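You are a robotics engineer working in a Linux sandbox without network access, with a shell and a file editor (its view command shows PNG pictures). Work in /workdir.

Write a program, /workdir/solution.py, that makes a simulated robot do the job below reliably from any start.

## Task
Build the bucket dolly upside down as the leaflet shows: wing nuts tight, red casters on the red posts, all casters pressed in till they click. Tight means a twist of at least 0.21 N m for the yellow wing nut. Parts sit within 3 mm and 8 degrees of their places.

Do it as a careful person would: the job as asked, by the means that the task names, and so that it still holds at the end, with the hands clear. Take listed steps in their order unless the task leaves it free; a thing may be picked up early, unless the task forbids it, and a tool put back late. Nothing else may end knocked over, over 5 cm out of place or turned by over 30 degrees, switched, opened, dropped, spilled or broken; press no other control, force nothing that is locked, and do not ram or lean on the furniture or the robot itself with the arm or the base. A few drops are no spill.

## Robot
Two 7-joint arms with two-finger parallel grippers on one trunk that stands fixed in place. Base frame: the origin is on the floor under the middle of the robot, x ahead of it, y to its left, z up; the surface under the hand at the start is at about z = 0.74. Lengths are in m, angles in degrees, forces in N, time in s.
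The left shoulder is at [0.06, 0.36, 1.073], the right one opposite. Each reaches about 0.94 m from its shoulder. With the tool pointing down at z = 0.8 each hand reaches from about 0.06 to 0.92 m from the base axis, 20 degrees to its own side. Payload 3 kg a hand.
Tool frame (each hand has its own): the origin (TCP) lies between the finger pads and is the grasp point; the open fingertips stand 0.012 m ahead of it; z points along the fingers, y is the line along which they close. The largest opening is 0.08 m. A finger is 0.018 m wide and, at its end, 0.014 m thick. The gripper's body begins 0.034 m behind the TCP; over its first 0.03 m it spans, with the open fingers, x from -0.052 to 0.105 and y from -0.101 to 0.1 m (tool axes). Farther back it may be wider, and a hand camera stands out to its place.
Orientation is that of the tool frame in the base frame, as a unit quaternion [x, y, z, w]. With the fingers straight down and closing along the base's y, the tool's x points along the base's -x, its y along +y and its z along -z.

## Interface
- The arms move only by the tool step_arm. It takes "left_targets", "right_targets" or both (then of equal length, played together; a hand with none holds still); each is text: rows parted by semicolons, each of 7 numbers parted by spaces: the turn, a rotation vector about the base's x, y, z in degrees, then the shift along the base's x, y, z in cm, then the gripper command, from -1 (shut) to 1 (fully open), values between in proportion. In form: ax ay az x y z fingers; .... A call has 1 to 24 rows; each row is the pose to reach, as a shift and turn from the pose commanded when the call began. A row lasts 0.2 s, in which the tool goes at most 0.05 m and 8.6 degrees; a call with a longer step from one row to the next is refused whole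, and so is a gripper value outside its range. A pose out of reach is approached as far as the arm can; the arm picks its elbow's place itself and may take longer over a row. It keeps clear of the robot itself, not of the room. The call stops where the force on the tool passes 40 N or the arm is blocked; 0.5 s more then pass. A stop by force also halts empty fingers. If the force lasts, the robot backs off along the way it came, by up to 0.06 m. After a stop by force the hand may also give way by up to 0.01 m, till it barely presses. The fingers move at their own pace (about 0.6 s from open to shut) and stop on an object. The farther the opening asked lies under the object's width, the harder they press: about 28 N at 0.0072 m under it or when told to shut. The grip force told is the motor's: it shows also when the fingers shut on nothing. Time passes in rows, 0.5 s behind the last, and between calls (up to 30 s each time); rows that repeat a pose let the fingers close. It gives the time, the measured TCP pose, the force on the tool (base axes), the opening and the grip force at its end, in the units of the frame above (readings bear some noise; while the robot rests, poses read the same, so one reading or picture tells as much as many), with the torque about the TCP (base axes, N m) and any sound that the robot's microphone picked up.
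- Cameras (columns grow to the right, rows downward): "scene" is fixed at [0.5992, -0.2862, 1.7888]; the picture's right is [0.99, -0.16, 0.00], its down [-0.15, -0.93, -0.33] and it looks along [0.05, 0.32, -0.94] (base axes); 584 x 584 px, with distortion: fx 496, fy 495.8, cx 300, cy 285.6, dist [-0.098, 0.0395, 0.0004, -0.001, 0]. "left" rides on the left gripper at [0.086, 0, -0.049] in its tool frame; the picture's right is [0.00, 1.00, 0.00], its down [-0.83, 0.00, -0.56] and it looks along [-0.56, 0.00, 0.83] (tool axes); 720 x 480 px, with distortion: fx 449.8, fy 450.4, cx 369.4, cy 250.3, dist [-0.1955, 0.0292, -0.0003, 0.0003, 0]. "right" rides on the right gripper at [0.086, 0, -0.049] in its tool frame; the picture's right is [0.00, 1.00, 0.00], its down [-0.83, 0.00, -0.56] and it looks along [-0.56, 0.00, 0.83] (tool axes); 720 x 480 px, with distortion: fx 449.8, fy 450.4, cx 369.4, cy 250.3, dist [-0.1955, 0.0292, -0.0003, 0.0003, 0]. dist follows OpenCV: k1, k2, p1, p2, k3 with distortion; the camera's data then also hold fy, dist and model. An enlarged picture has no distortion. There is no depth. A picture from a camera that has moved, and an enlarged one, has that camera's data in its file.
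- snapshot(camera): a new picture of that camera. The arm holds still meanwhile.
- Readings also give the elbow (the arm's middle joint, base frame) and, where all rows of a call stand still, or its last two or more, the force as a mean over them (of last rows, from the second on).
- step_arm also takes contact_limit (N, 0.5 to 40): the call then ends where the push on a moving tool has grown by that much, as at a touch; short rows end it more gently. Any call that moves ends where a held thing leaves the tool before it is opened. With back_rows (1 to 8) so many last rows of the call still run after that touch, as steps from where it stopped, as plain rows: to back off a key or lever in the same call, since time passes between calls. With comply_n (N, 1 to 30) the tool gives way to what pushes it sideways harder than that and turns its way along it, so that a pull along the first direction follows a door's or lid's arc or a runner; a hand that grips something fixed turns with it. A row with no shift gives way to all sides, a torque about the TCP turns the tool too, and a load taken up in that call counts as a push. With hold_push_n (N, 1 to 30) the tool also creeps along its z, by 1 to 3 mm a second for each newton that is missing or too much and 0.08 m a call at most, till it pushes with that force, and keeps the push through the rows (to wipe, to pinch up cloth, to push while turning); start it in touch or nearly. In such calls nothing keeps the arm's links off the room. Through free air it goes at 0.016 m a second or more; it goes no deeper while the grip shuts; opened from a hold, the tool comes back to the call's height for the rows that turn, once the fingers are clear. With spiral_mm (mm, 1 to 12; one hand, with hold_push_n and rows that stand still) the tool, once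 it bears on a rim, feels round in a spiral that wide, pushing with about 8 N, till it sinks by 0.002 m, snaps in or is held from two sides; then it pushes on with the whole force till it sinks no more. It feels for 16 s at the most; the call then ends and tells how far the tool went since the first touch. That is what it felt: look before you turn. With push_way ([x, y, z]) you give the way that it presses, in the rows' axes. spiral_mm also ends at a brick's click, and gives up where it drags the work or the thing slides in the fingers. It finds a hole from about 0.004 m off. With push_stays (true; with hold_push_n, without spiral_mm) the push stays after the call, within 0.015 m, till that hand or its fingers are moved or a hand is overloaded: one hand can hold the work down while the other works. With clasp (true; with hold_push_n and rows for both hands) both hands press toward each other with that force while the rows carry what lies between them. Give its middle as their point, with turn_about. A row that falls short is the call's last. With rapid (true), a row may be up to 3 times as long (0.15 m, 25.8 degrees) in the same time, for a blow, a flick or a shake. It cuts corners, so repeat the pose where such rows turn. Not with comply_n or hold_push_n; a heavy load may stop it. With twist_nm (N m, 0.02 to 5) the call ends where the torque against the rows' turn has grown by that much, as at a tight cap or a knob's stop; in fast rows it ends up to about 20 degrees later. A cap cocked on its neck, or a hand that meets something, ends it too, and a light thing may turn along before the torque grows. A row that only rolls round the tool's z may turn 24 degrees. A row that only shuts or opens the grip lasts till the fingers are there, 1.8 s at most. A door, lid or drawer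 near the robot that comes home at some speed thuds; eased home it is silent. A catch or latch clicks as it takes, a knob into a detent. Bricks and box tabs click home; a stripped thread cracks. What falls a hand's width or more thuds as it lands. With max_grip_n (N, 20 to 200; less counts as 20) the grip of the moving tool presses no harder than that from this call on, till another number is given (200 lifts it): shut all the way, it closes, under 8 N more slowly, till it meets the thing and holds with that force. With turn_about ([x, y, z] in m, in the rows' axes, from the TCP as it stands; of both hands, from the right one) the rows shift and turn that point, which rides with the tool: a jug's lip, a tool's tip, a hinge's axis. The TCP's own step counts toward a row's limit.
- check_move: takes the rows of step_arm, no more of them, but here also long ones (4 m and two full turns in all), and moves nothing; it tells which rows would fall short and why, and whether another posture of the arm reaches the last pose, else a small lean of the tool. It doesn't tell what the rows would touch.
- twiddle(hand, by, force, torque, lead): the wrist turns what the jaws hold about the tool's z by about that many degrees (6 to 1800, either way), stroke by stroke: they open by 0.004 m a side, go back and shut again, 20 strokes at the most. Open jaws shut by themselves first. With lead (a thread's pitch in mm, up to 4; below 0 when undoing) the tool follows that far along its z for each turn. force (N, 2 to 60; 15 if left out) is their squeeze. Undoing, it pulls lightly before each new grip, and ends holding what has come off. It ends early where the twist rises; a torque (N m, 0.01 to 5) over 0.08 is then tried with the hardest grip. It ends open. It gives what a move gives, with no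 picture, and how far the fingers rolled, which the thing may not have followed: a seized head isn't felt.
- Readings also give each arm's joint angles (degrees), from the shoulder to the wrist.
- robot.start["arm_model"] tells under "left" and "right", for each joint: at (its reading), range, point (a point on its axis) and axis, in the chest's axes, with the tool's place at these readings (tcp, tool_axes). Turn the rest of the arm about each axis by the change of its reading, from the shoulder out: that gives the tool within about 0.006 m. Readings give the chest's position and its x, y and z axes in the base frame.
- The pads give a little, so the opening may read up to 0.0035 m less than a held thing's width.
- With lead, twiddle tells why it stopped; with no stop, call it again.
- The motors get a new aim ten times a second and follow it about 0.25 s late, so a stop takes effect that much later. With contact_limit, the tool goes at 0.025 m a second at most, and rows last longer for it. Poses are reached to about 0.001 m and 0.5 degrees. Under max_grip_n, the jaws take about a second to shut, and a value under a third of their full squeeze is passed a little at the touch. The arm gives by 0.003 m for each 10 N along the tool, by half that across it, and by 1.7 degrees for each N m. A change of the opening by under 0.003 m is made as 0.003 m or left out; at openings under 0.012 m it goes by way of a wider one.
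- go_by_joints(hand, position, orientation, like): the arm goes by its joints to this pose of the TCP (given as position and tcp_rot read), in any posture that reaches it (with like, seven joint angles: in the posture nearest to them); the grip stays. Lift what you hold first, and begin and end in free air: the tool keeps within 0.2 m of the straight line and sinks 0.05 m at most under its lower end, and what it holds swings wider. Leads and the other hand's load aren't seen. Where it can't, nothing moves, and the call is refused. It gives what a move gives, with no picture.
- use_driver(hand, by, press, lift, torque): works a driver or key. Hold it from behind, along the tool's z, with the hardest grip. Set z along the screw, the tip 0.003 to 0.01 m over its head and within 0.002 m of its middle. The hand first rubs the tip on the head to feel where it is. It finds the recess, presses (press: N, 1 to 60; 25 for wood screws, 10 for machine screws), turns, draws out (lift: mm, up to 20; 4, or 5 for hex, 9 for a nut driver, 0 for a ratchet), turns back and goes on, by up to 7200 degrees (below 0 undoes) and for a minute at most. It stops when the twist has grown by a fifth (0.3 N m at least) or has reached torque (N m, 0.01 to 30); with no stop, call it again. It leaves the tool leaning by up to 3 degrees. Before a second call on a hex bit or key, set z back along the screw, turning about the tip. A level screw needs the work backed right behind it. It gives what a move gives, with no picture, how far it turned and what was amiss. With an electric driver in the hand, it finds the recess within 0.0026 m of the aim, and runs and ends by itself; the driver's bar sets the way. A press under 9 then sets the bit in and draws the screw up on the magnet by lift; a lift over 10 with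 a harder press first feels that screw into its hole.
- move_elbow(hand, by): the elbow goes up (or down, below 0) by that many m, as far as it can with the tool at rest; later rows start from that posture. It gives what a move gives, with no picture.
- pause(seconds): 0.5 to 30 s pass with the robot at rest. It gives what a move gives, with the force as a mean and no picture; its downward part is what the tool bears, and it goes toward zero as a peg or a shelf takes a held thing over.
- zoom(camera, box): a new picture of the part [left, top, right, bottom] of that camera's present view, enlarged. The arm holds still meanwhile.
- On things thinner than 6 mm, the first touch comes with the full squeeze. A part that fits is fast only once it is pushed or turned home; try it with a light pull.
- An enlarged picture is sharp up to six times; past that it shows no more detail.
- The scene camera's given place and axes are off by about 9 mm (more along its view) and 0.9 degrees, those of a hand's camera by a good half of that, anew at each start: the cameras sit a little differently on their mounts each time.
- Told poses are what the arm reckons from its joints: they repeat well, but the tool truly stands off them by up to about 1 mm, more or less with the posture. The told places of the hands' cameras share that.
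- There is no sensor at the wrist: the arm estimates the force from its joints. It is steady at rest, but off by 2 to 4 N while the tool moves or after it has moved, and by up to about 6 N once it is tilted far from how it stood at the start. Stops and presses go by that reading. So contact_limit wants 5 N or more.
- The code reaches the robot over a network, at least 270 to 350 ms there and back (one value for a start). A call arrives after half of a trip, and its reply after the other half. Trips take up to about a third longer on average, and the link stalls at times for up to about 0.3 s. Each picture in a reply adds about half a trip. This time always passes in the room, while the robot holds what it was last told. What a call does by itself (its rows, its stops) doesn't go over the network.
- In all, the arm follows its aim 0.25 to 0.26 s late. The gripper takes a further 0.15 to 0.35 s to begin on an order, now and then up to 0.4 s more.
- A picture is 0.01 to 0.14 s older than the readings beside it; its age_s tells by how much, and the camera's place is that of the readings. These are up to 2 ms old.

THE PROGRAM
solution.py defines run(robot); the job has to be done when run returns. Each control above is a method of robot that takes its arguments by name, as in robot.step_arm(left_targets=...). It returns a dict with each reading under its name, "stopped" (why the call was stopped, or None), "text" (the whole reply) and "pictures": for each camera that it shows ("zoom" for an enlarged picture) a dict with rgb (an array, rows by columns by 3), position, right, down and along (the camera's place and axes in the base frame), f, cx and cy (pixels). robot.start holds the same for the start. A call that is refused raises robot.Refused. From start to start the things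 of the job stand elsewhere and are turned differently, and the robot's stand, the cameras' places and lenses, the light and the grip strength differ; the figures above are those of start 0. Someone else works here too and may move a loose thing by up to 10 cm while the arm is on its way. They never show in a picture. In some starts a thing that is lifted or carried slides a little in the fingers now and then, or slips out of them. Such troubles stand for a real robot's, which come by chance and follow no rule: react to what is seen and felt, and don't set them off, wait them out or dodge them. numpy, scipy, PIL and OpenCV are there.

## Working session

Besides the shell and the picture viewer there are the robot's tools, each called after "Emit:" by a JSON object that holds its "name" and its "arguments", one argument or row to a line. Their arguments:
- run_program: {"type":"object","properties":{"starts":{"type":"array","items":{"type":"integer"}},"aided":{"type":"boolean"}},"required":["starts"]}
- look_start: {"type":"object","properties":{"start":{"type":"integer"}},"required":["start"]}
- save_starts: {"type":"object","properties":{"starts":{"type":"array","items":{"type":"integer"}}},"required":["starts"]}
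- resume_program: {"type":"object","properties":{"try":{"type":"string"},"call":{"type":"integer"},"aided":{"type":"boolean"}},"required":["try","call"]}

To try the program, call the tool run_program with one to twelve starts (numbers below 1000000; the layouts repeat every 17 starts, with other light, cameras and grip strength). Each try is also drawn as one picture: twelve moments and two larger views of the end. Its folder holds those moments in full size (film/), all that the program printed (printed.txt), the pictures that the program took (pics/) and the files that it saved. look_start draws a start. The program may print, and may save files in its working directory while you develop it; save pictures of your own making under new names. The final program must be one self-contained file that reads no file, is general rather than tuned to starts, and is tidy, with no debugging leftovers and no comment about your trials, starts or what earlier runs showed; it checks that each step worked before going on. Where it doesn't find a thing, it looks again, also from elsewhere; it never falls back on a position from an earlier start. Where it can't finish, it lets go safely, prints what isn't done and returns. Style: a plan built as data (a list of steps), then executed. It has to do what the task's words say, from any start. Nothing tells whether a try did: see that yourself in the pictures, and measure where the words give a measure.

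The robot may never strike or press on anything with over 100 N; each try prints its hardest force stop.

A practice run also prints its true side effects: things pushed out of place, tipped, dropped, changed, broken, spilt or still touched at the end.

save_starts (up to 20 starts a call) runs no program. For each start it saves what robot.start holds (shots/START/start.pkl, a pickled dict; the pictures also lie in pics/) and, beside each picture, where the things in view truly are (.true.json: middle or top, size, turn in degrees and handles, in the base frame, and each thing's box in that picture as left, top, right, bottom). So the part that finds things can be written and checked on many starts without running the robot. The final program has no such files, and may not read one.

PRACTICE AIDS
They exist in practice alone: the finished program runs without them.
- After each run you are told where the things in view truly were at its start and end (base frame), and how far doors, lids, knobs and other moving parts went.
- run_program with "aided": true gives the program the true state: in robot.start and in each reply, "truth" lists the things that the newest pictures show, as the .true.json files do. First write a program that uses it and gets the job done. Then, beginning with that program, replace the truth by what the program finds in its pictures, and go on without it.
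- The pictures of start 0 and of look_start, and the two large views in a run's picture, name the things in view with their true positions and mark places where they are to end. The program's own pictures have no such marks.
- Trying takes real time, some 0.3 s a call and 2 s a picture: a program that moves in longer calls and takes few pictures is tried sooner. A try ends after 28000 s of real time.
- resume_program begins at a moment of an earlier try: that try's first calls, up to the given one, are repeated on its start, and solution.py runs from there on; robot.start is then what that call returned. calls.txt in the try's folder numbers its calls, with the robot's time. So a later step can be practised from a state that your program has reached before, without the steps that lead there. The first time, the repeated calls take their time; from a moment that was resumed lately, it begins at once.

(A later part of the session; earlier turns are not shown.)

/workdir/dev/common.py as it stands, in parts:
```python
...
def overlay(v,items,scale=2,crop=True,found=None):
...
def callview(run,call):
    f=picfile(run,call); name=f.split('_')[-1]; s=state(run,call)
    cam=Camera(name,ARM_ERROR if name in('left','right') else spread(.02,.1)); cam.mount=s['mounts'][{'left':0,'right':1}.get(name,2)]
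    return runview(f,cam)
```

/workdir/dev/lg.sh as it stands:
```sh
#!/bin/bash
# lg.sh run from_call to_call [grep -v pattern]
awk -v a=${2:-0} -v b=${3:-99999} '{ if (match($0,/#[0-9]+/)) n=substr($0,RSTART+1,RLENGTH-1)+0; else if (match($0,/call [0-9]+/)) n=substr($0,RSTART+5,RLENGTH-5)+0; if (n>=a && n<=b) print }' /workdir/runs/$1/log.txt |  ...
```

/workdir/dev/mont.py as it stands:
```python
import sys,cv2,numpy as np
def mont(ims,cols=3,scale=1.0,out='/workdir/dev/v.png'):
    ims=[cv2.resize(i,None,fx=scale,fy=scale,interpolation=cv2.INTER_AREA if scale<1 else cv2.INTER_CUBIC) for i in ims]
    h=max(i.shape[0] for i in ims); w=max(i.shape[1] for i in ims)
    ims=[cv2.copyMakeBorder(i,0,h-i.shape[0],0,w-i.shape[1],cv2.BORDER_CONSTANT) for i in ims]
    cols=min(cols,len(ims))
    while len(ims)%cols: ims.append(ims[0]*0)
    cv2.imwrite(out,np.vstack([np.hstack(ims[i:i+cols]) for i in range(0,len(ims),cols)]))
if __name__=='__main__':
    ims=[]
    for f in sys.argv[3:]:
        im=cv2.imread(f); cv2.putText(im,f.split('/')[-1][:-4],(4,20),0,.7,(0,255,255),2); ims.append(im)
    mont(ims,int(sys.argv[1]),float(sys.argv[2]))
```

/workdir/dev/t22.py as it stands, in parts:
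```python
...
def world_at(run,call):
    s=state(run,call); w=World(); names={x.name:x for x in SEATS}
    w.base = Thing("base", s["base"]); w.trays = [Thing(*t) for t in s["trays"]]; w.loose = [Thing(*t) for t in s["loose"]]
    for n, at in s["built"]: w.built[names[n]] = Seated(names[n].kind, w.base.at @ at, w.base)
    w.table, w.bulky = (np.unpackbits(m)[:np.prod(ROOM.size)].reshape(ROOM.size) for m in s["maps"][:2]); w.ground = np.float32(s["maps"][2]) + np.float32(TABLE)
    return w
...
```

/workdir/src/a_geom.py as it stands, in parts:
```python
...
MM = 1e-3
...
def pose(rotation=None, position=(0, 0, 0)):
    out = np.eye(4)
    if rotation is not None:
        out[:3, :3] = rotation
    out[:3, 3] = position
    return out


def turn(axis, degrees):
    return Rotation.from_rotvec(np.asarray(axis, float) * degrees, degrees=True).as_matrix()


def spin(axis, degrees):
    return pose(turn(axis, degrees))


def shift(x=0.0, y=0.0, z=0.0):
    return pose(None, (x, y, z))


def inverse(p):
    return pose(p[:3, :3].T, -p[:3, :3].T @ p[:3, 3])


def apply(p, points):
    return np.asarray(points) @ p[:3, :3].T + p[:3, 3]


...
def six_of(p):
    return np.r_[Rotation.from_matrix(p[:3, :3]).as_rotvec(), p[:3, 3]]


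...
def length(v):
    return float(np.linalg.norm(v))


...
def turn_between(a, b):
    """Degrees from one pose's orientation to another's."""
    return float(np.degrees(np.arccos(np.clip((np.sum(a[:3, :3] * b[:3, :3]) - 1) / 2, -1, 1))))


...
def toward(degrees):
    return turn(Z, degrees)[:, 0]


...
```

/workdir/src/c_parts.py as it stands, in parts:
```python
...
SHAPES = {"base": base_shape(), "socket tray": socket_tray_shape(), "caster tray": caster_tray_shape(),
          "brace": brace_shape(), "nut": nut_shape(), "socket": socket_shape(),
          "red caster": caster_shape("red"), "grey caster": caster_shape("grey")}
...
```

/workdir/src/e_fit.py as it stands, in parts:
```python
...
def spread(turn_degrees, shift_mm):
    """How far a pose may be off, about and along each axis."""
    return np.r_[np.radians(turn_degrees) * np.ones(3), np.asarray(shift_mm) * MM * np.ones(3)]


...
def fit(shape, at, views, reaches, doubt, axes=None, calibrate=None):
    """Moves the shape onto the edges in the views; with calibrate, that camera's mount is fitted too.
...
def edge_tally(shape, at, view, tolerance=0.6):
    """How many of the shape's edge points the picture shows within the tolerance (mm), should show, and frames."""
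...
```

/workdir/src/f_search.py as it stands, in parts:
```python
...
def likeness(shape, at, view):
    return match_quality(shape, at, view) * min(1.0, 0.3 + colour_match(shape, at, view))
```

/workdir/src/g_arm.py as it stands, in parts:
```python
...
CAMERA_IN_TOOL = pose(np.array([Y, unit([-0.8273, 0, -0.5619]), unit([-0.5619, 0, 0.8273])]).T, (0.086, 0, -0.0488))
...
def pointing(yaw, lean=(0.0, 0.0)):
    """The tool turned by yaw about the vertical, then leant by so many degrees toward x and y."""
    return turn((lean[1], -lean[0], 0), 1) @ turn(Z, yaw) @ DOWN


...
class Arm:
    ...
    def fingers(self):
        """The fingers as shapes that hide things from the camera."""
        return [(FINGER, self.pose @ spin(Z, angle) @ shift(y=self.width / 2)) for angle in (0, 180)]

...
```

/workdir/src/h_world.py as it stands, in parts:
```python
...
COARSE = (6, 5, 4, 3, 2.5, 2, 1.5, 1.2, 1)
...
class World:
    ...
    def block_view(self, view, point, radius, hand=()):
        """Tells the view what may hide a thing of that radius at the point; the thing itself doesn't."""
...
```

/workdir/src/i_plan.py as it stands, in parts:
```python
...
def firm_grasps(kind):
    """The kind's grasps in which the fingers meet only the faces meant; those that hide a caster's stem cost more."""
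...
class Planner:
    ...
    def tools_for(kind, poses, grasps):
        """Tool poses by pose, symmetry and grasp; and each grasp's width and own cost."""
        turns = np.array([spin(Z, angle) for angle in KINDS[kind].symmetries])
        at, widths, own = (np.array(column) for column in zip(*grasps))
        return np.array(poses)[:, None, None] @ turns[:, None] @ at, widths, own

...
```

```bash
cd /workdir; W=220 dev/lg.sh 023_start102 39 72; echo; grep -n "^==\|TROUBLE\|^end" runs/023_start109/log.txt | cut -c1-130
```

```text
== bring far parts nearer [call 39, t 118, real 260, cpu 36]
  pick red caster c20.0 w50/78 r (0.902,-0.280,0.763) lean 18@15 tw -129 bend 43 sl 6 part [921.0, -254.5, 755.0] yaw -44.5 tilt 80.8 [7s]
  pick red caster c20.0 w50/78 r (0.902,-0.280,0.763) lean 18@15 tw -129 bend 43 sl 6 part [921.0, -254.5, 755.0] yaw -44.5 tilt 80.8 [0s]
  review red cast:0.94 grey cas:0.71 | base [661.0, 21.2, 739.7] yaw 3.1 tilt 0.0 [1s]
  seen red caster q 0.94 [920.2, -254.7, 756.4] yaw -45.2 tilt 80.3  hand yaw 176.1
  pick red caster c18.1 w50/78 r (0.901,-0.280,0.764) lean 17@14 tw -128 bend 44 sl 6 part [920.2, -254.7, 756.4] yaw -45.2 tilt 80.3 [0s]
    #46 step r 7 {cl: 8.0}   p [0.9014, -0.2798, 0.7645] yaw 175.5 F [-1.3, -2.5, 3.2] Tz 0.08 w 0.0801
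  TROUBLE the red caster isn't in the fingers as meant
== get clear [call 47, t 148, real 294, cpu 45]
== find the parts [call 49, t 151, real 298, cpu 45]
== bring far parts nearer [call 55, t 158, real 320, cpu 53]
  pick red caster c23.3 w50/77 r (0.905,-0.280,0.766) lean 19@11 tw -141 bend 39 sl 8 part [922.0, -254.0, 754.0] yaw -44.7 tilt 80.7 [3s]
  pick red caster c23.3 w50/77 r (0.905,-0.280,0.766) lean 19@11 tw -141 bend 39 sl 8 part [922.0, -254.0, 754.0] yaw -44.7 tilt 80.7 [0s]
  review red cast:0.91 grey cas:0.75 | base [661.4, 22.0, 739.5] yaw 3.2 tilt 0.0 [1s]
  seen red caster q 0.91 [920.5, -254.1, 756.1] yaw -45.1 tilt 80.4  hand yaw -170.3
  pick red caster c21.7 w50/77 r (0.903,-0.280,0.768) lean 19@11 tw -141 bend 40 sl 9 part [920.5, -254.1, 756.1] yaw -45.1 tilt 80.4 [1s]
    #60 step r 7 {cl: 8.0}   p [0.9029, -0.2803, 0.7675] yaw -170.9 F [-2.4, -2.6, 3.0] Tz 0.07 w 0.077
  grasped w 0.0495 f 32.9 joints [8.0, 77.0, -6.0, 45.0, 11.0, 40.0, -189.0]
  place a cup c8.9 r (0.844,-0.240,0.815) lean 56@83 tw -35 bend 68 sl 23 t0 [3s]
  held q 0.87 turn [10.8, 4.6, 5.9] shift [11.6, 0.0, -4.5]  joints [-5.0, 63.0, 7.0, 60.0, 57.0, 66.0, -77.0]
  review base:0.65 socket t:0.34 brace:0.26 socket:0.69 socket:0.43 socket:0.75 socket:0.00 socket:0.73 nut:0.26 nut:0.00 nut:0.00 | base [662.2, 22.4, 739.5] yaw 3.1 tilt 0.0 [6s]
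  place a free spot c18.5 r (0.534,-0.397,0.763) lean 38@-62 tw -3 bend 33 sl 302 t91 [0s]
  held q 0.94 turn [-0.1, 0.1, -0.0] shift [0.1, -0.0, 0.2]  joints [62.0, 45.0, -59.0, 143.0, -48.0, -0.0, -73.0]
  review  | base [662.2, 22.4, 739.5] yaw 3.1 tilt 0.0 [0s]
  place a free spot c16.9 r (0.534,-0.397,0.763) lean 38@-62 tw -3 bend 33 sl 303 t91 [0s]
    #69 step r 1 {cl: 6}   p [0.5339, -0.3973, 0.7653] yaw 136.3 F [2.2, -3.2, 2.6] Tz -0.03 w 0.0495
  review red cast:0.91 | base [662.2, 22.4, 739.5] yaw 3.1 tilt 0.0 [0s]
  seen red caster q 0.91 [580.3, -404.3, 753.9] yaw -105.7 tilt 89.4  hand yaw 136.4
== bring far parts nearer [call 72, t 221, real 410, cpu 72]
== lay the brace over the studs [call 72, t 221, real 410, cpu 72]
  pick brace c1.7 w36/45 l (0.794,0.270,0.766) lean 0@-158 tw 97 bend 48 sl 60 part [794.1, 270.2, 743.9] yaw 30.1 tilt 0.1 [0s]

1:== find the base and the table [call 0, t 0, real 0, cpu 1]
3:== calibrate the hands' cameras [call 3, t 7, real 19, cpu 5]
9:== calibrate the hands' cameras [call 11, t 28, real 66, cpu 11]
16:== find the parts [call 22, t 61, real 133, cpu 16]
27:== draw the base within reach [call 29, t 76, real 182, cpu 31]
39:== bring far parts nearer [call 39, t 120, real 263, cpu 35]
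68:  TROUBLE the looks don't settle on a place for the red caster
69:== get clear [call 55, t 170, real 348, cpu 59]
70:== bring far parts nearer [call 57, t 175, real 353, cpu 60]
84:== bring far parts nearer [call 66, t 199, real 398, cpu 68]
85:== lay the brace over the studs [call 66, t 199, real 398, cpu 68]
103:== set the wing nuts on the studs [call 80, t 232, real 445, cpu 75]
121:== set the wing nuts on the studs [call 94, t 262, real 495, cpu 84]
142:== set the wing nuts on the studs [call 110, t 314, real 596, cpu 92]
160:== tighten the wing nuts [call 124, t 341, real 639, cpu 95]
194:== tighten the wing nuts [call 178, t 472, real 911, cpu 102]
221:== tighten the wing nuts [call 221, t 585, real 1175, cpu 107]
242:== drop the sockets into the posts [call 255, t 686, real 1451, cpu 114]
260:== drop the sockets into the posts [call 268, t 712, real 1502, cpu 120]
279:== drop the sockets into the posts [call 283, t 743, real 1569, cpu 127]
297:== drop the sockets into the posts [call 297, t 772, real 1630, cpu 132]
316:== drop the sockets into the posts [call 312, t 803, real 1708, cpu 143]
334:== stand the casters in the sockets, red on red [call 325, t 833, real 1777, cpu 149]
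354:== stand the casters in the sockets, red on red [call 342, t 882, real 1877, cpu 164]
371:== stand the casters in the sockets, red on red [call 355, t 919, real 1956, cpu 178]
390:== stand the casters in the sockets, red on red [call 369, t 950, real 2038, cpu 185]
412:== stand the casters in the sockets, red on red [call 384, t 1000, real 2146, cpu 203]
431:== stand the casters in the sockets, red on red [call 398, t 1028, real 2210, cpu 213]
441:  TROUBLE stopped in row 4 (right hand): the held thing left the tool; the commanded pose is now the measured one
442:== get clear [call 405, t 1053, real 2261, cpu 221]
443:== find the parts [call 408, t 1057, real 2267, cpu 221]
450:== stand the casters in the sockets, red on red [call 414, t 1062, real 2302, cpu 235]
467:== stand the casters in the sockets, red on red [call 428, t 1124, real 2417, cpu 254]
486:== stand the casters in the sockets, red on red [call 443, t 1159, real 2492, cpu 262]
504:== stand the casters in the sockets, red on red [call 456, t 1196, real 2578, cpu 280]
523:== press the casters in till they click [call 470, t 1230, real 2647, cpu 288]
532:== press the casters in till they click [call 479, t 1248, real 2690, cpu 290]
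541:== press the casters in till they click [call 488, t 1263, real 2727, cpu 293]
551:== press the casters in till they click [call 498, t 1282, real 2778, cpu 297]
561:== press the casters in till they click [call 510, t 1308, real 2841, cpu 301]
571:== look the dolly over [call 520, t 1325, real 2880, cpu 306]
576:== take the hands away [call 525, t 1329, real 2912, cpu 318]
577:end [call 525, t 1329, real 2912, cpu 318]
```

```bash
cd /workdir; sed -n 44,50p runs/023_start102/calls.txt | cut -c1-250; W=200 dev/lg.sh 023_start102 498 510 "review\|pick" | tail -5; echo; W=200 dev/lg.sh 023_start109 39 66 | cut -c1-190; echo; W=200 dev/lg.sh 023_start109 398 428 "review"
```

```text
44 140.3 s snapshot
45 143.5 s step_arm
46 145.7 s step_arm
47 147.5 s step_arm
48 148.9 s step_arm
49 150.7 s step_arm
50 154.7 s step_arm
    #508 step r 1 {}   p [0.741, -0.0956, 0.8878] yaw 44.9 F [-8.0, -4.7, 30.5] Tz 0.11 w 0.0002
    #509 step r 1 {}   p [0.7413, -0.0956, 0.8878] yaw 44.9 F [-9.0, -5.2, 33.8] Tz 0.11 w 0.0002
    #510 step r 1 {} STOP 1 (right hand): the force on the tool passed its limit at 40 N (the readings are from after the  p [0.7424, -0.0954, 0.8881] yaw 44.9 F [-0.3, -1.6, 5.7] Tz 0.0 w 0.0
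  TROUBLE STOP 1 (right hand): the force on the tool passed its limit at 40 N (the readings are from after the stop)
== get clear [call 510, t 1311, real 2799, cpu 323]

== bring far parts nearer [call 39, t 120, real 263, cpu 35]
  pick red caster c17.7 w10/16 r (0.914,-0.321,0.787) lean 41@39 tw -78 bend 31 sl 20 part [918.9, -336.3, 771.9] yaw 1.4 tilt 117.6 [7s]
  pick red caster c17.7 w10/16 r (0.914,-0.321,0.787) lean 41@39 tw -78 bend 31 sl 20 part [918.9, -336.3, 771.9] yaw 1.4 tilt 117.6 [0s]
  review base:0.71 socket t:0.10 caster t:0.80 nut:0.00 nut:0.00 red cast:0.90 grey cas:0.34 | base [688.5, -4.3, 739.3] yaw 89.7 tilt 0.0 [4s]
  seen red caster q 0.90 [918.5, -335.3, 774.1] yaw 1.2 tilt 117.6  hand yaw 83.9
  pick red caster c15.9 w10/16 r (0.914,-0.320,0.790) lean 41@39 tw -78 bend 31 sl 21 part [918.5, -335.3, 774.1] yaw 1.2 tilt 117.6 [0s]
    #43 step r 7 {cl: 8.0}   p [0.9138, -0.3202, 0.7898] yaw 83.9 F [1.2, -1.3, -0.7] Tz 0.2 w 0.0166
  grasped w 0.0089 f 44.8 joints [-24.0, 81.0, 43.0, 58.0, -18.0, 24.0, -92.0]
  place a free spot c13.8 r (0.626,-0.433,0.763) lean 30@-43 tw 70 bend 15 sl 242 t91 [2s]
  held q 0.87 turn [-2.3, -0.4, -0.1] shift [-1.1, 0.1, 0.5]  joints [10.0, 34.0, -22.0, 123.0, -84.0, 5.0, 33.0]
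  review  | base [688.5, -4.3, 739.3] yaw 89.7 tilt 0.0 [0s]
  place a free spot c7.4 r (0.634,-0.439,0.764) lean 30@-58 tw 78 bend 23 sl 227 t91 [0s]
  held q 0.90 turn [-0.2, -0.1, 0.0] shift [-0.1, 0.1, 0.1]  joints [8.0, 32.0, -17.0, 124.0, -65.0, 17.0, 28.0]
  review  | base [688.5, -4.3, 739.3] yaw 89.7 tilt 0.0 [0s]
  place a free spot c8.0 r (0.625,-0.434,0.764) lean 30@-43 tw 71 bend 15 sl 243 t92 [0s]
  held q 0.89 turn [-0.1, 0.0, 0.0] shift [-0.0, 0.1, 0.0]  joints [10.0, 32.0, -22.0, 125.0, -81.0, 6.0, 29.0]
  review  | base [688.5, -4.3, 739.3] yaw 89.7 tilt 0.0 [0s]
  place a free spot c7.4 r (0.634,-0.439,0.764) lean 30@-58 tw 78 bend 23 sl 227 t91 [0s]
  held q 0.91 turn [-0.0, -0.0, 0.0] shift [-0.0, 0.0, 0.0]  joints [9.0, 32.0, -17.0, 124.0, -65.0, 16.0, 28.0]
  review  | base [688.5, -4.3, 739.3] yaw 89.7 tilt 0.0 [0s]
  place a free spot c8.0 r (0.625,-0.434,0.764) lean 30@-43 tw 70 bend 15 sl 243 t92 [0s]
  held q 0.89 turn [-0.0, -0.0, -0.0] shift [-0.0, 0.0, 0.0]  joints [10.0, 32.0, -22.0, 125.0, -81.0, 6.0, 28.0]
  review  | base [688.5, -4.3, 739.3] yaw 89.7 tilt 0.0 [0s]
  TROUBLE the looks don't settle on a place for the red caster
== get clear [call 55, t 170, real 348, cpu 59]
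== bring far parts nearer [call 57, t 175, real 353, cpu 60]
  place a free spot c8.3 r (0.655,-0.446,0.764) lean 30@-178 tw 131 bend 74 sl 87 t92 [3s]
  held q 0.87 turn [-0.3, 0.2, 0.2] shift [-0.1, -0.1, 0.1]  joints [1.0, 49.0, -10.0, 85.0, 2.0, 77.0, 81.0]
  review  | base [688.5, -4.3, 739.3] yaw 89.7 tilt 0.0 [0s]
  place a free spot c9.5 r (0.749,-0.445,0.764) lean 30@-118 tw 90 bend 66 sl 56 t92 [0s]
  held q 0.89 turn [0.0, -0.1, -0.1] shift [0.0, 0.0, 0.0]  joints [5.0, 55.0, -8.0, 75.0, -22.0, 66.0, 41.0]
  review  | base [688.5, -4.3, 739.3] yaw 89.7 tilt 0.0 [0s]
  place a free spot c8.3 r (0.749,-0.445,0.765) lean 30@-118 tw 90 bend 66 sl 56 t92 [0s]
    #63 step r 4 {cl: 6} STOP 4 (right hand): the force on the tool changed by as much as was asked; the commanded pose now l  p [0.7488, -0.4452, 0.7662] yaw -30.1 F [1.0, 0.1, -1.1] Tz -0.
  review red cast:0.85 red cast:0.87 | base [688.5, -4.3, 739.3] yaw 89.7 tilt 0.0 [0s]
  seen red caster q 0.87 [732.0, -438.6, 754.8] yaw -119.7 tilt 90.2  hand yaw -30.2
== bring far parts nearer [call 66, t 199, real 398, cpu 68]
== lay the brace over the studs [call 66, t 199, real 398, cpu 68]
  pick brace c2.1 w36/45 l (0.845,0.218,0.766) lean 10@44 tw 108 bend 51 sl 20 part [845.6, 218.9, 744.0] yaw 29.9 tilt 0.2 [0s]

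  seen red caster q 0.91 [807.5, -108.1, 815.6] yaw 144.8 tilt 0.4  hand yaw 54.4
  sits caster 3 True [-0.3, 0.4, 1.5] yaw 60.4 tilt 0.4
== stand the casters in the sockets, red on red [call 398, t 1028, real 2210, cpu 213]
  pick grey caster c11.9 w10/19 r (0.719,-0.291,0.799) lean 17@-42 tw 121 bend 25 sl 168 part [710.6, -283.2, 790.9] yaw -42.2 tilt 107.2 [3s]
  seen grey caster q 0.85 [711.1, -283.5, 791.5] yaw -42.6 tilt 106.9  hand yaw -42.1
  pick grey caster c10.6 w10/19 r (0.719,-0.291,0.799) lean 17@-43 tw 120 bend 26 sl 168 part [711.1, -283.5, 791.5] yaw -42.6 tilt 106.9 [0s]
    #402 step r 7 {cl: 8.0}   p [0.7195, -0.2915, 0.7979] yaw -42.1 F [1.1, -0.2, -0.8] Tz -0.01 w 0.0192
  grasped w 0.0089 f 45.3 joints [40.0, 46.0, -32.0, 108.0, 20.0, 24.0, 41.0]
  place a free spot c10.0 r (0.627,0.063,0.791) lean 31@-45 tw -18 bend 51 sl 92 t59 [4s]
    #405 step r 15 {} STOP 4 (right hand): the held thing left the tool  p [0.7165, -0.2901, 0.883] yaw -41.0 F [1.2, 1.5, -1.5] Tz -0.08 w 0.0
  TROUBLE STOP 4 (right hand): the held thing left the tool
== get clear [call 405, t 1053, real 2261, cpu 221]
== find the parts [call 408, t 1057, real 2267, cpu 221]
  seek grey caster 1 [[695.0, -217.0, 759.0, 79]] [2s]
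== stand the casters in the sockets, red on red [call 414, t 1062, real 2302, cpu 235]
  pick grey caster c15.6 w50/56 r (0.698,-0.216,0.767) lean 17@161 tw -48 bend 60 sl 91 part [675.7, -184.3, 755.7] yaw 8.9 tilt 78.6 [9s]
  seen grey caster q 0.82 [676.0, -184.0, 754.8] yaw 8.2 tilt 78.3  hand yaw 97.7
  pick grey caster c14.1 w50/56 r (0.698,-0.216,0.766) lean 18@161 tw -48 bend 60 sl 90 part [676.0, -184.0, 754.8] yaw 8.2 tilt 78.3 [3s]
    #418 step r 7 {cl: 8.0}   p [0.6969, -0.2162, 0.7667] yaw 97.2 F [1.3, -0.5, -0.2] Tz -0.14 w 0.0566
  grasped w 0.0488 f 45.0 joints [9.0, 51.0, 2.0, 85.0, 9.0, 60.0, -92.0]
  place a free spot c12.1 r (0.848,-0.453,0.763) lean 21@-60 tw 120 bend 41 sl 40 t91 [4s]
  held q 0.83 turn [0.0, 0.1, 0.1] shift [-0.0, 0.0, 0.1]  joints [18.0, 68.0, -33.0, 67.0, 18.0, 40.0, 54.0]
  place a free spot c10.7 r (0.848,-0.453,0.763) lean 21@-60 tw 120 bend 41 sl 40 t91 [0s]
    #425 step r 1 {cl: 6}   p [0.8475, -0.452, 0.7638] yaw -60.2 F [1.2, 1.1, -2.0] Tz -0.11 w 0.0488
  seen grey caster q 0.84 [878.4, -479.3, 755.5] yaw -150.5 tilt 90.3  hand yaw -60.2
== stand the casters in the sockets, red on red [call 428, t 1124, real 2417, cpu 254]
  pick grey caster c7.2 w50/59 r (0.848,-0.452,0.758) lean 40@-60 tw -32 bend 39 sl 48 part [878.4, -479.3, 755.5] yaw -150.5 tilt 90.3 [1s]
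```

```bash
cd /workdir; W=170 dev/lg.sh 023_start109 124 254 "review\|sits" | sed "s/'hold_push_n'/push/; s/'twist_nm'/tw/; s/ p \[[^]]*\]//; s/(.. hand)//; s/(left hand)//; s/(right hand)//" | cut -c1-170 | head -80
```

```text
  seen nut q 0.89 [631.4, -3.4, 787.1] yaw 43.8 tilt 0.1  hand yaw -135.9
== tighten the wing nuts [call 124, t 341, real 639, cpu 95]
  room left -227 73
  seen nut q 0.87 [632.3, -2.8, 787.1] yaw 44.0 tilt 0.2  hand yaw 43.6
    #129 step l 4 {cl: 8.0}   yaw 44.0 F [0.2, 0.0, 0.6] Tz 0.02 w 0.0377
  seen nut q 0.89 [631.6, -2.4, 784.3] yaw -134.7 tilt 0.4  hand yaw -135.9
    #141 step l 4 {cl: 8.0}   yaw 45.0 F [-0.8, 1.0, 0.5] Tz 0.09 w 0.0377
  seen nut q 0.90 [631.2, -3.5, 781.9] yaw -106.5 tilt 0.1  hand yaw -134.7
    #152 step l 4 {cl: 8.0}   yaw -106.4 F [-0.9, 0.4, -0.6] Tz 0.02 w 0.0377
    #154 step l 4 {push: 21.0}   yaw -106.4 F [-7.6, 5.5, 21.3] Tz -0.06 w 0.0148
    #155 step l 10 {tw: 0.3, push: 21.0}   yaw 142.8 F [-7.2, 6.1, 21.3] Tz 0.13 w 0.0148
  seen nut q 0.91 [632.4, -4.3, 781.4] yaw 143.1 tilt 0.1  hand yaw 142.7
    #161 step l 4 {cl: 8.0}   yaw -37.2 F [-0.5, 0.7, -0.1] Tz -0.05 w 0.0377
    #163 step l 4 {push: 21.0}   yaw -37.2 F [-4.9, 4.8, 20.6] Tz -0.1 w 0.0148
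    #164 step l 16 {tw: 0.3, push: 21.0} STOP 11 : the torque grew by the amount asked  yaw -146.0 F [-1.5, -0.7, 
    #165 step l 5 {tw: 0.5, push: 21.0}   yaw -159.5 F [-5.2, 2.7, 17.6] Tz 0.16 w 0.0144
  seen nut q 0.86 [636.0, -6.5, 781.6] yaw -152.5 tilt 0.1  hand yaw -160.1
    #171 step l 4 {cl: 8.0}   yaw 27.5 F [0.0, 0.1, 0.1] Tz 0.03 w 0.0385
    #173 step l 4 {push: 21.0}   yaw 27.7 F [-6.5, 4.5, 22.8] Tz 0.08 w 0.0148
    #174 step l 21 {tw: 0.3, push: 21.0} STOP 3 : the torque grew by the amount asked  yaw 3.6 F [-0.1, 1.2, -0.2]
    #175 step l 5 {tw: 0.5, push: 21.0}   yaw -9.5 F [-6.1, 3.6, 20.6] Tz 0.37 w 0.0144
  seen nut q 0.83 [640.4, -9.2, 781.2] yaw 9.8 tilt 0.2  hand yaw -10.2
== tighten the wing nuts [call 178, t 472, real 911, cpu 102]
  room left -228 72
  seen nut q 0.83 [724.9, -64.0, 787.0] yaw 179.3 tilt 0.3  hand yaw -0.5
    #182 step l 4 {cl: 8.0}   yaw -1.0 F [-0.9, -0.6, -0.4] Tz 0.04 w 0.0374
  seen nut q 0.91 [724.2, -64.1, 783.8] yaw -159.7 tilt 0.3  hand yaw 179.2
    #194 step l 4 {cl: 8.0}   yaw 20.1 F [-1.0, 0.4, -0.4] Tz 0.08 w 0.0385
  seen nut q 0.87 [723.6, -64.4, 781.5] yaw -152.8 tilt 0.2  hand yaw -159.8
    #205 step l 4 {cl: 8.0}   yaw 27.1 F [0.4, -0.6, -0.1] Tz 0.12 w 0.0377
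    #207 step l 4 {push: 21.0}   yaw 27.1 F [-6.6, 3.0, 20.7] Tz 0.09 w 0.0148
    #208 step l 21 {tw: 0.3, push: 21.0}   yaw 142.8 F [-1.8, 1.3, 19.6] Tz 0.23 w 0.0148
  seen nut q 0.87 [724.8, -65.1, 780.2] yaw 157.9 tilt 0.3  hand yaw 142.7
    #214 step l 4 {cl: 8.0}   yaw -22.3 F [-1.4, 1.3, -1.0] Tz 0.06 w 0.0377
    #216 step l 4 {push: 21.0}   yaw -22.1 F [-7.5, 4.8, 19.4] Tz 0.02 w 0.0148
    #217 step l 17 {tw: 0.3, push: 21.0} STOP 3 : the torque grew by the amount asked  yaw -41.1 F [-0.7, 0.0, 0.9]
    #218 step l 5 {tw: 0.5, push: 21.0}   yaw -54.8 F [-6.6, 4.4, 22.2] Tz 0.29 w 0.0148
  seen nut q 0.85 [730.3, -69.0, 780.3] yaw -29.9 tilt 0.0  hand yaw -55.5
== tighten the wing nuts [call 221, t 585, real 1175, cpu 107]
  room left -221 79
  seen nut q 0.88 [737.5, 32.6, 786.8] yaw 56.2 tilt 0.1  hand yaw 55.7
    #225 step l 4 {cl: 8.0}   yaw 56.2 F [-1.5, 0.3, 0.1] Tz 0.12 w 0.0377
  seen nut q 0.89 [736.6, 31.3, 784.1] yaw -125.6 tilt 0.3  hand yaw -123.7
    #237 step l 4 {cl: 8.0}   yaw 54.3 F [-1.1, 0.9, -0.4] Tz 0.13 w 0.0377
  seen nut q 0.88 [736.5, 30.9, 781.8] yaw -121.4 tilt 0.2  hand yaw -125.6
    #248 step l 4 {cl: 8.0}   yaw 58.6 F [-1.3, -0.7, -0.2] Tz 0.15 w 0.0374
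    #250 step l 4 {push: 21.0}   yaw 58.7 F [-8.2, 4.2, 22.0] Tz 0.08 w 0.0148
    #251 step l 23 {tw: 0.3, push: 21.0} STOP 21 : the torque grew by the amount asked  yaw -174.4 F [-2.4, 1.2, 2.
    #252 step l 5 {tw: 0.5, push: 21.0}   yaw 172.4 F [-5.1, 2.2, 21.9] Tz 0.33 w 0.0148
```

```bash
cd /workdir; W=200 dev/lg.sh 023_start102 385 400 "review" | cut -c1-160; ls runs/023_start102/ov | awk '$1>="0388" && $1<="0401"'; cd dev; python mont.py 2 1 ../runs/023_start102/ov/039[2-6].jpg
```

```text
  seen grey caster q 0.87 [689.8, 146.4, 816.0] yaw 161.4 tilt 0.3  hand yaw 71.2
  sits caster 1 True [0.2, 0.5, 1.4] yaw 165.7 tilt 0.2
== stand the casters in the sockets, red on red [call 385, t 1006, real 2081, cpu 215]
  pick red caster c10.2 w50/59 r (0.539,-0.406,0.759) lean 30@-36 tw 3 bend 16 sl 293 part [579.0, -404.6, 754.9] yaw -105.3 tilt 89.6 [9s]
  seen red caster q 0.91 [580.4, -404.0, 754.2] yaw -105.4 tilt 89.3  hand yaw 145.0
  pick red caster c8.6 w50/59 r (0.540,-0.406,0.758) lean 30@-37 tw 2 bend 16 sl 292 part [580.4, -404.0, 754.2] yaw -105.4 tilt 89.3 [0s]
    #389 step r 7 {cl: 8.0}   p [0.5414, -0.4061, 0.7576] yaw 145.0 F [0.8, -1.3, 2.0] Tz 0.17 w 0.0593
  grasped w 0.049 f 31.6 joints [-9.0, 29.0, 0.0, 133.0, -120.0, 16.0, -36.0]
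  place caster 3 c7.7 r (0.583,-0.100,0.853) lean 62@127 tw -77 bend 84 sl 134 t0 [0s]
  held q 0.52 turn [-0.2, -37.1, 2.0] shift [-18.0, 0.5, 17.0]  joints [-28.0, 47.0, 46.0, 102.0, 25.0, 71.0, -104.0]
  pin True [679.0, 11.6, 739.5] yaw -4.3 tilt 0.0
  place caster 3 c3.4 r (0.579,-0.088,0.856) lean 29@79 tw -21 bend 26 sl 249 t0 [0s]
  held q 0.76 turn [-2.3, 28.5, 3.4] shift [8.9, 1.8, 0.5]  joints [-10.0, 20.0, 37.0, 130.0, 36.0, 20.0, -47.0]
  pin False [679.4, 11.9, 739.6] yaw -4.3 tilt 0.0
  place caster 3 c5.8 r (0.579,-0.109,0.855) lean 54@100 tw -77 bend 58 sl 219 t0 [0s]
  held q 0.91 turn [-2.4, 8.5, -0.3] shift [4.5, 1.0, -2.1]  joints [-36.0, 35.0, 53.0, 124.0, 44.0, 40.0, -106.0]
  pin True [678.8, 11.4, 739.6] yaw -4.3 tilt 0.0
  place caster 3 c6.3 r (0.578,-0.110,0.854) lean 61@94 tw -85 bend 61 sl 228 t0 [0s]
    #399 step r 6 {cl: 8.0}   p [0.5778, -0.11, 0.8563] yaw 78.4 F [0.4, -1.3, 1.8] Tz 0.26 w 0.0479
0393.jpg
0395.jpg
0397.jpg
```

View /workdir/dev/v.png

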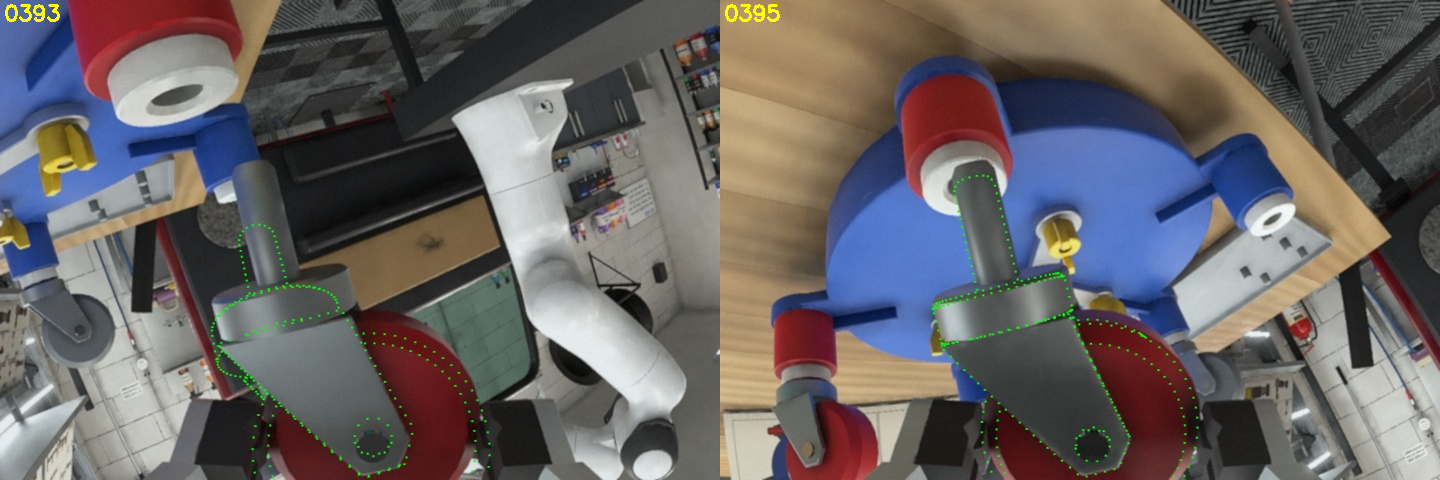

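```bash
cd /workdir/dev; cat t22.py; export OMP_NUM_THREADS=1; cat > t26.py <<'E'
from t22 import *
from t13 import Fake
run='023_start102'
v=callview(run,393); W=world_at(run,393); arm=Arm(Fake,'right'); arm.pose=v.told@inverse(CAMERA_IN_TOOL); arm.width=.049
part=pose(turn(Z,-105.4)@turn(X,89.3),[.5804,-.404,.7542])
cand=[p for p in W.loose if p.kind=='red caster']; part=cand[0].at; W.loose.remove(cand[0])
tools,_,_=Planner.tools_for('red caster',[part],firm_grasps('red caster')); tools=tools.reshape(-1,4,4)
want=pose(pointing(145.0,30*toward(-37)[:2]),[.540,-.406,.758]); T=min(tools,key=lambda t:turn_between(t,want)+1000*length(t[:3,3]-want[:3,3])); print(turn_between(T,want),T[:3,3])
within=inverse(T)@part; shape=SHAPES['red caster']; axes=arm.pose[:3,:3]
W.block_view(v,apply(arm.pose@within,shape.core),shape.radius,arm.fingers()); print(len(v.blockers))
def show(n,at):
    met,due,fr=edge_tally(shape,at,v); d=six_of(inverse(arm.pose)@at@inverse(within)); print(n,f'met {met:.0f} due {due:.0f} framed {fr} ev {met-.35*due:.1f} lik {likeness(shape,at,v):.2f}',np.degrees(d[:3]).round(1),(d[3:]*1e3).round(1))
at0=arm.pose@within; show('nominal',at0)
at=fit(shape,at0,[v],COARSE[3:],spread((1.5,2.5,1.5),(1.2,.5,1.2)),axes); show('fit',at); ims=[overlay(v,[(shape,at0)],1,False),overlay(v,[(shape,at)],1,False)]
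for angle,drop in itertools.product((0,-10,10,-22,22,-38,38),(0,6*MM)):
    a=fit(shape,shift(z=-drop)@arm.pose@spin(Y,angle)@within,[v],COARSE,spread((4,5,4),(6,1,6)),axes); show((angle,drop),a)
mont(ims,2,1)
E
python t26.py
```

```text
from common import *
from t18 import Fake
def world_at(run,call):
    s=state(run,call); w=World(); names={x.name:x for x in SEATS}
    w.base = Thing("base", s["base"]); w.trays = [Thing(*t) for t in s["trays"]]; w.loose = [Thing(*t) for t in s["loose"]]
    for n, at in s["built"]: w.built[names[n]] = Seated(names[n].kind, w.base.at @ at, w.base)
    w.table, w.bulky = (np.unpackbits(m)[:np.prod(ROOM.size)].reshape(ROOM.size) for m in s["maps"][:2]); w.ground = np.float32(s["maps"][2]) + np.float32(TABLE)
    return w
if __name__=='__main__':
  ims=[]
  for call in (180,186,192,231,237,275):
    w=world_at('020_start5',call); v=callview('020_start5',call); a=Arm(Fake,'left'); a.pose=v.told@inverse(CAMERA_IN_TOOL); a.width=.05
    w.base.at=pose(turn(Z,-177),(.683,-.098,.7393)); w.block_view(v,w.base.core,w.base.shape.radius,a.fingers())
    print(call,'share',share_in_sight(w.base,v),edge_tally(w.base.shape,w.base.at,v))
    ims.append(overlay(v,[(w.base.shape,w.base.at)]+[(t.shape,t.at) for s,t in w.built.items() if s in SOCKET_SEATS],1,False))
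    for s,t in w.built.items():
        if s in SOCKET_SEATS and w.in_sight(t,v,a.fingers())>.1:
            home=w.base.at@s.at; at=fit(t.shape,home,[v],COARSE,spread(.02,(3,3,1))); print('   ',s.name,round(w.in_sight(t,v,a.fingers()),2),((at-home)[:3,3]*1e3).round(1),round(likeness(t.shape,at,v),2),np.round(edge_tally(t.shape,at,v)))
  mont(ims,3,.9)
0.36617562480056004 [ 0.5391 -0.4064  0.7588]
5
nominal met 49 due 214 framed 278 ev -25.9 lik 0.23 [ 0. -0.  0.] [ 0. -0.  0.]
fit met 56 due 215 framed 279 ev -19.8 lik 0.26 [ 0.   1.9 -0.1] [-0.1 -0.1  0.6]
(0, 0) met 79 due 204 framed 255 ev 7.4 lik 0.39 [ 1.8 -6.6  0.4] [ 3.7  0.2 -0.2]
(0, 0.006) met 100 due 241 framed 305 ev 16.1 lik 0.42 [2.6 0.3 1.8] [ 1.3 -2.1  5.9]
(-10, 0) met 105 due 233 framed 297 ev 23.5 lik 0.45 [  2.3 -11.3  -1.4] [2.3 0.9 1.7]
(-10, 0.006) met 98 due 232 framed 286 ev 16.3 lik 0.42 [  3.5 -10.2   0.1] [-0.9 -1.2  6.7]
(10, 0) met 77 due 212 framed 278 ev 2.4 lik 0.35 [ 1.6  8.8 -1.1] [0.6 0.3 0.9]
(10, 0.006) met 92 due 241 framed 310 ev 7.4 lik 0.36 [ 2.1  8.  -1.3] [ 2.9 -1.8  5.7]
(-22, 0) met 83 due 175 framed 222 ev 21.8 lik 0.47 [  0.4 -23.7  -1.3] [0.8 0.5 2. ]
(-22, 0.006) met 79 due 184 framed 231 ev 14.3 lik 0.43 [  3.8 -21.9   0.2] [ 0.9 -1.2  4.8]
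(22, 0) met 74 due 207 framed 268 ev 1.5 lik 0.36 [-0.9 22.8 -0.5] [-0.8  0.3 -0.9]
(22, 0.006) met 85 due 241 framed 311 ev 1.0 lik 0.35 [ 1.3 22.3 -0.9] [ 3.9 -1.9  4.2]
(-38, 0) met 106 due 206 framed 260 ev 34.3 lik 0.52 [ -0.3 -37.3   1.9] [-2.1 -0.3  4.9]
(-38, 0.006) met 108 due 218 framed 266 ev 31.6 lik 0.50 [ -1.5 -33.6  -0. ] [ 0.  -2.1  6.8]
(38, 0) met 78 due 202 framed 249 ev 7.2 lik 0.37 [-0.4 38.4  1.1] [ 2.  -0.6 -2.1]
(38, 0.006) met 94 due 240 framed 307 ev 9.9 lik 0.39 [ 1.7 40.4 -1. ] [ 4.8 -1.6  3.1]
```

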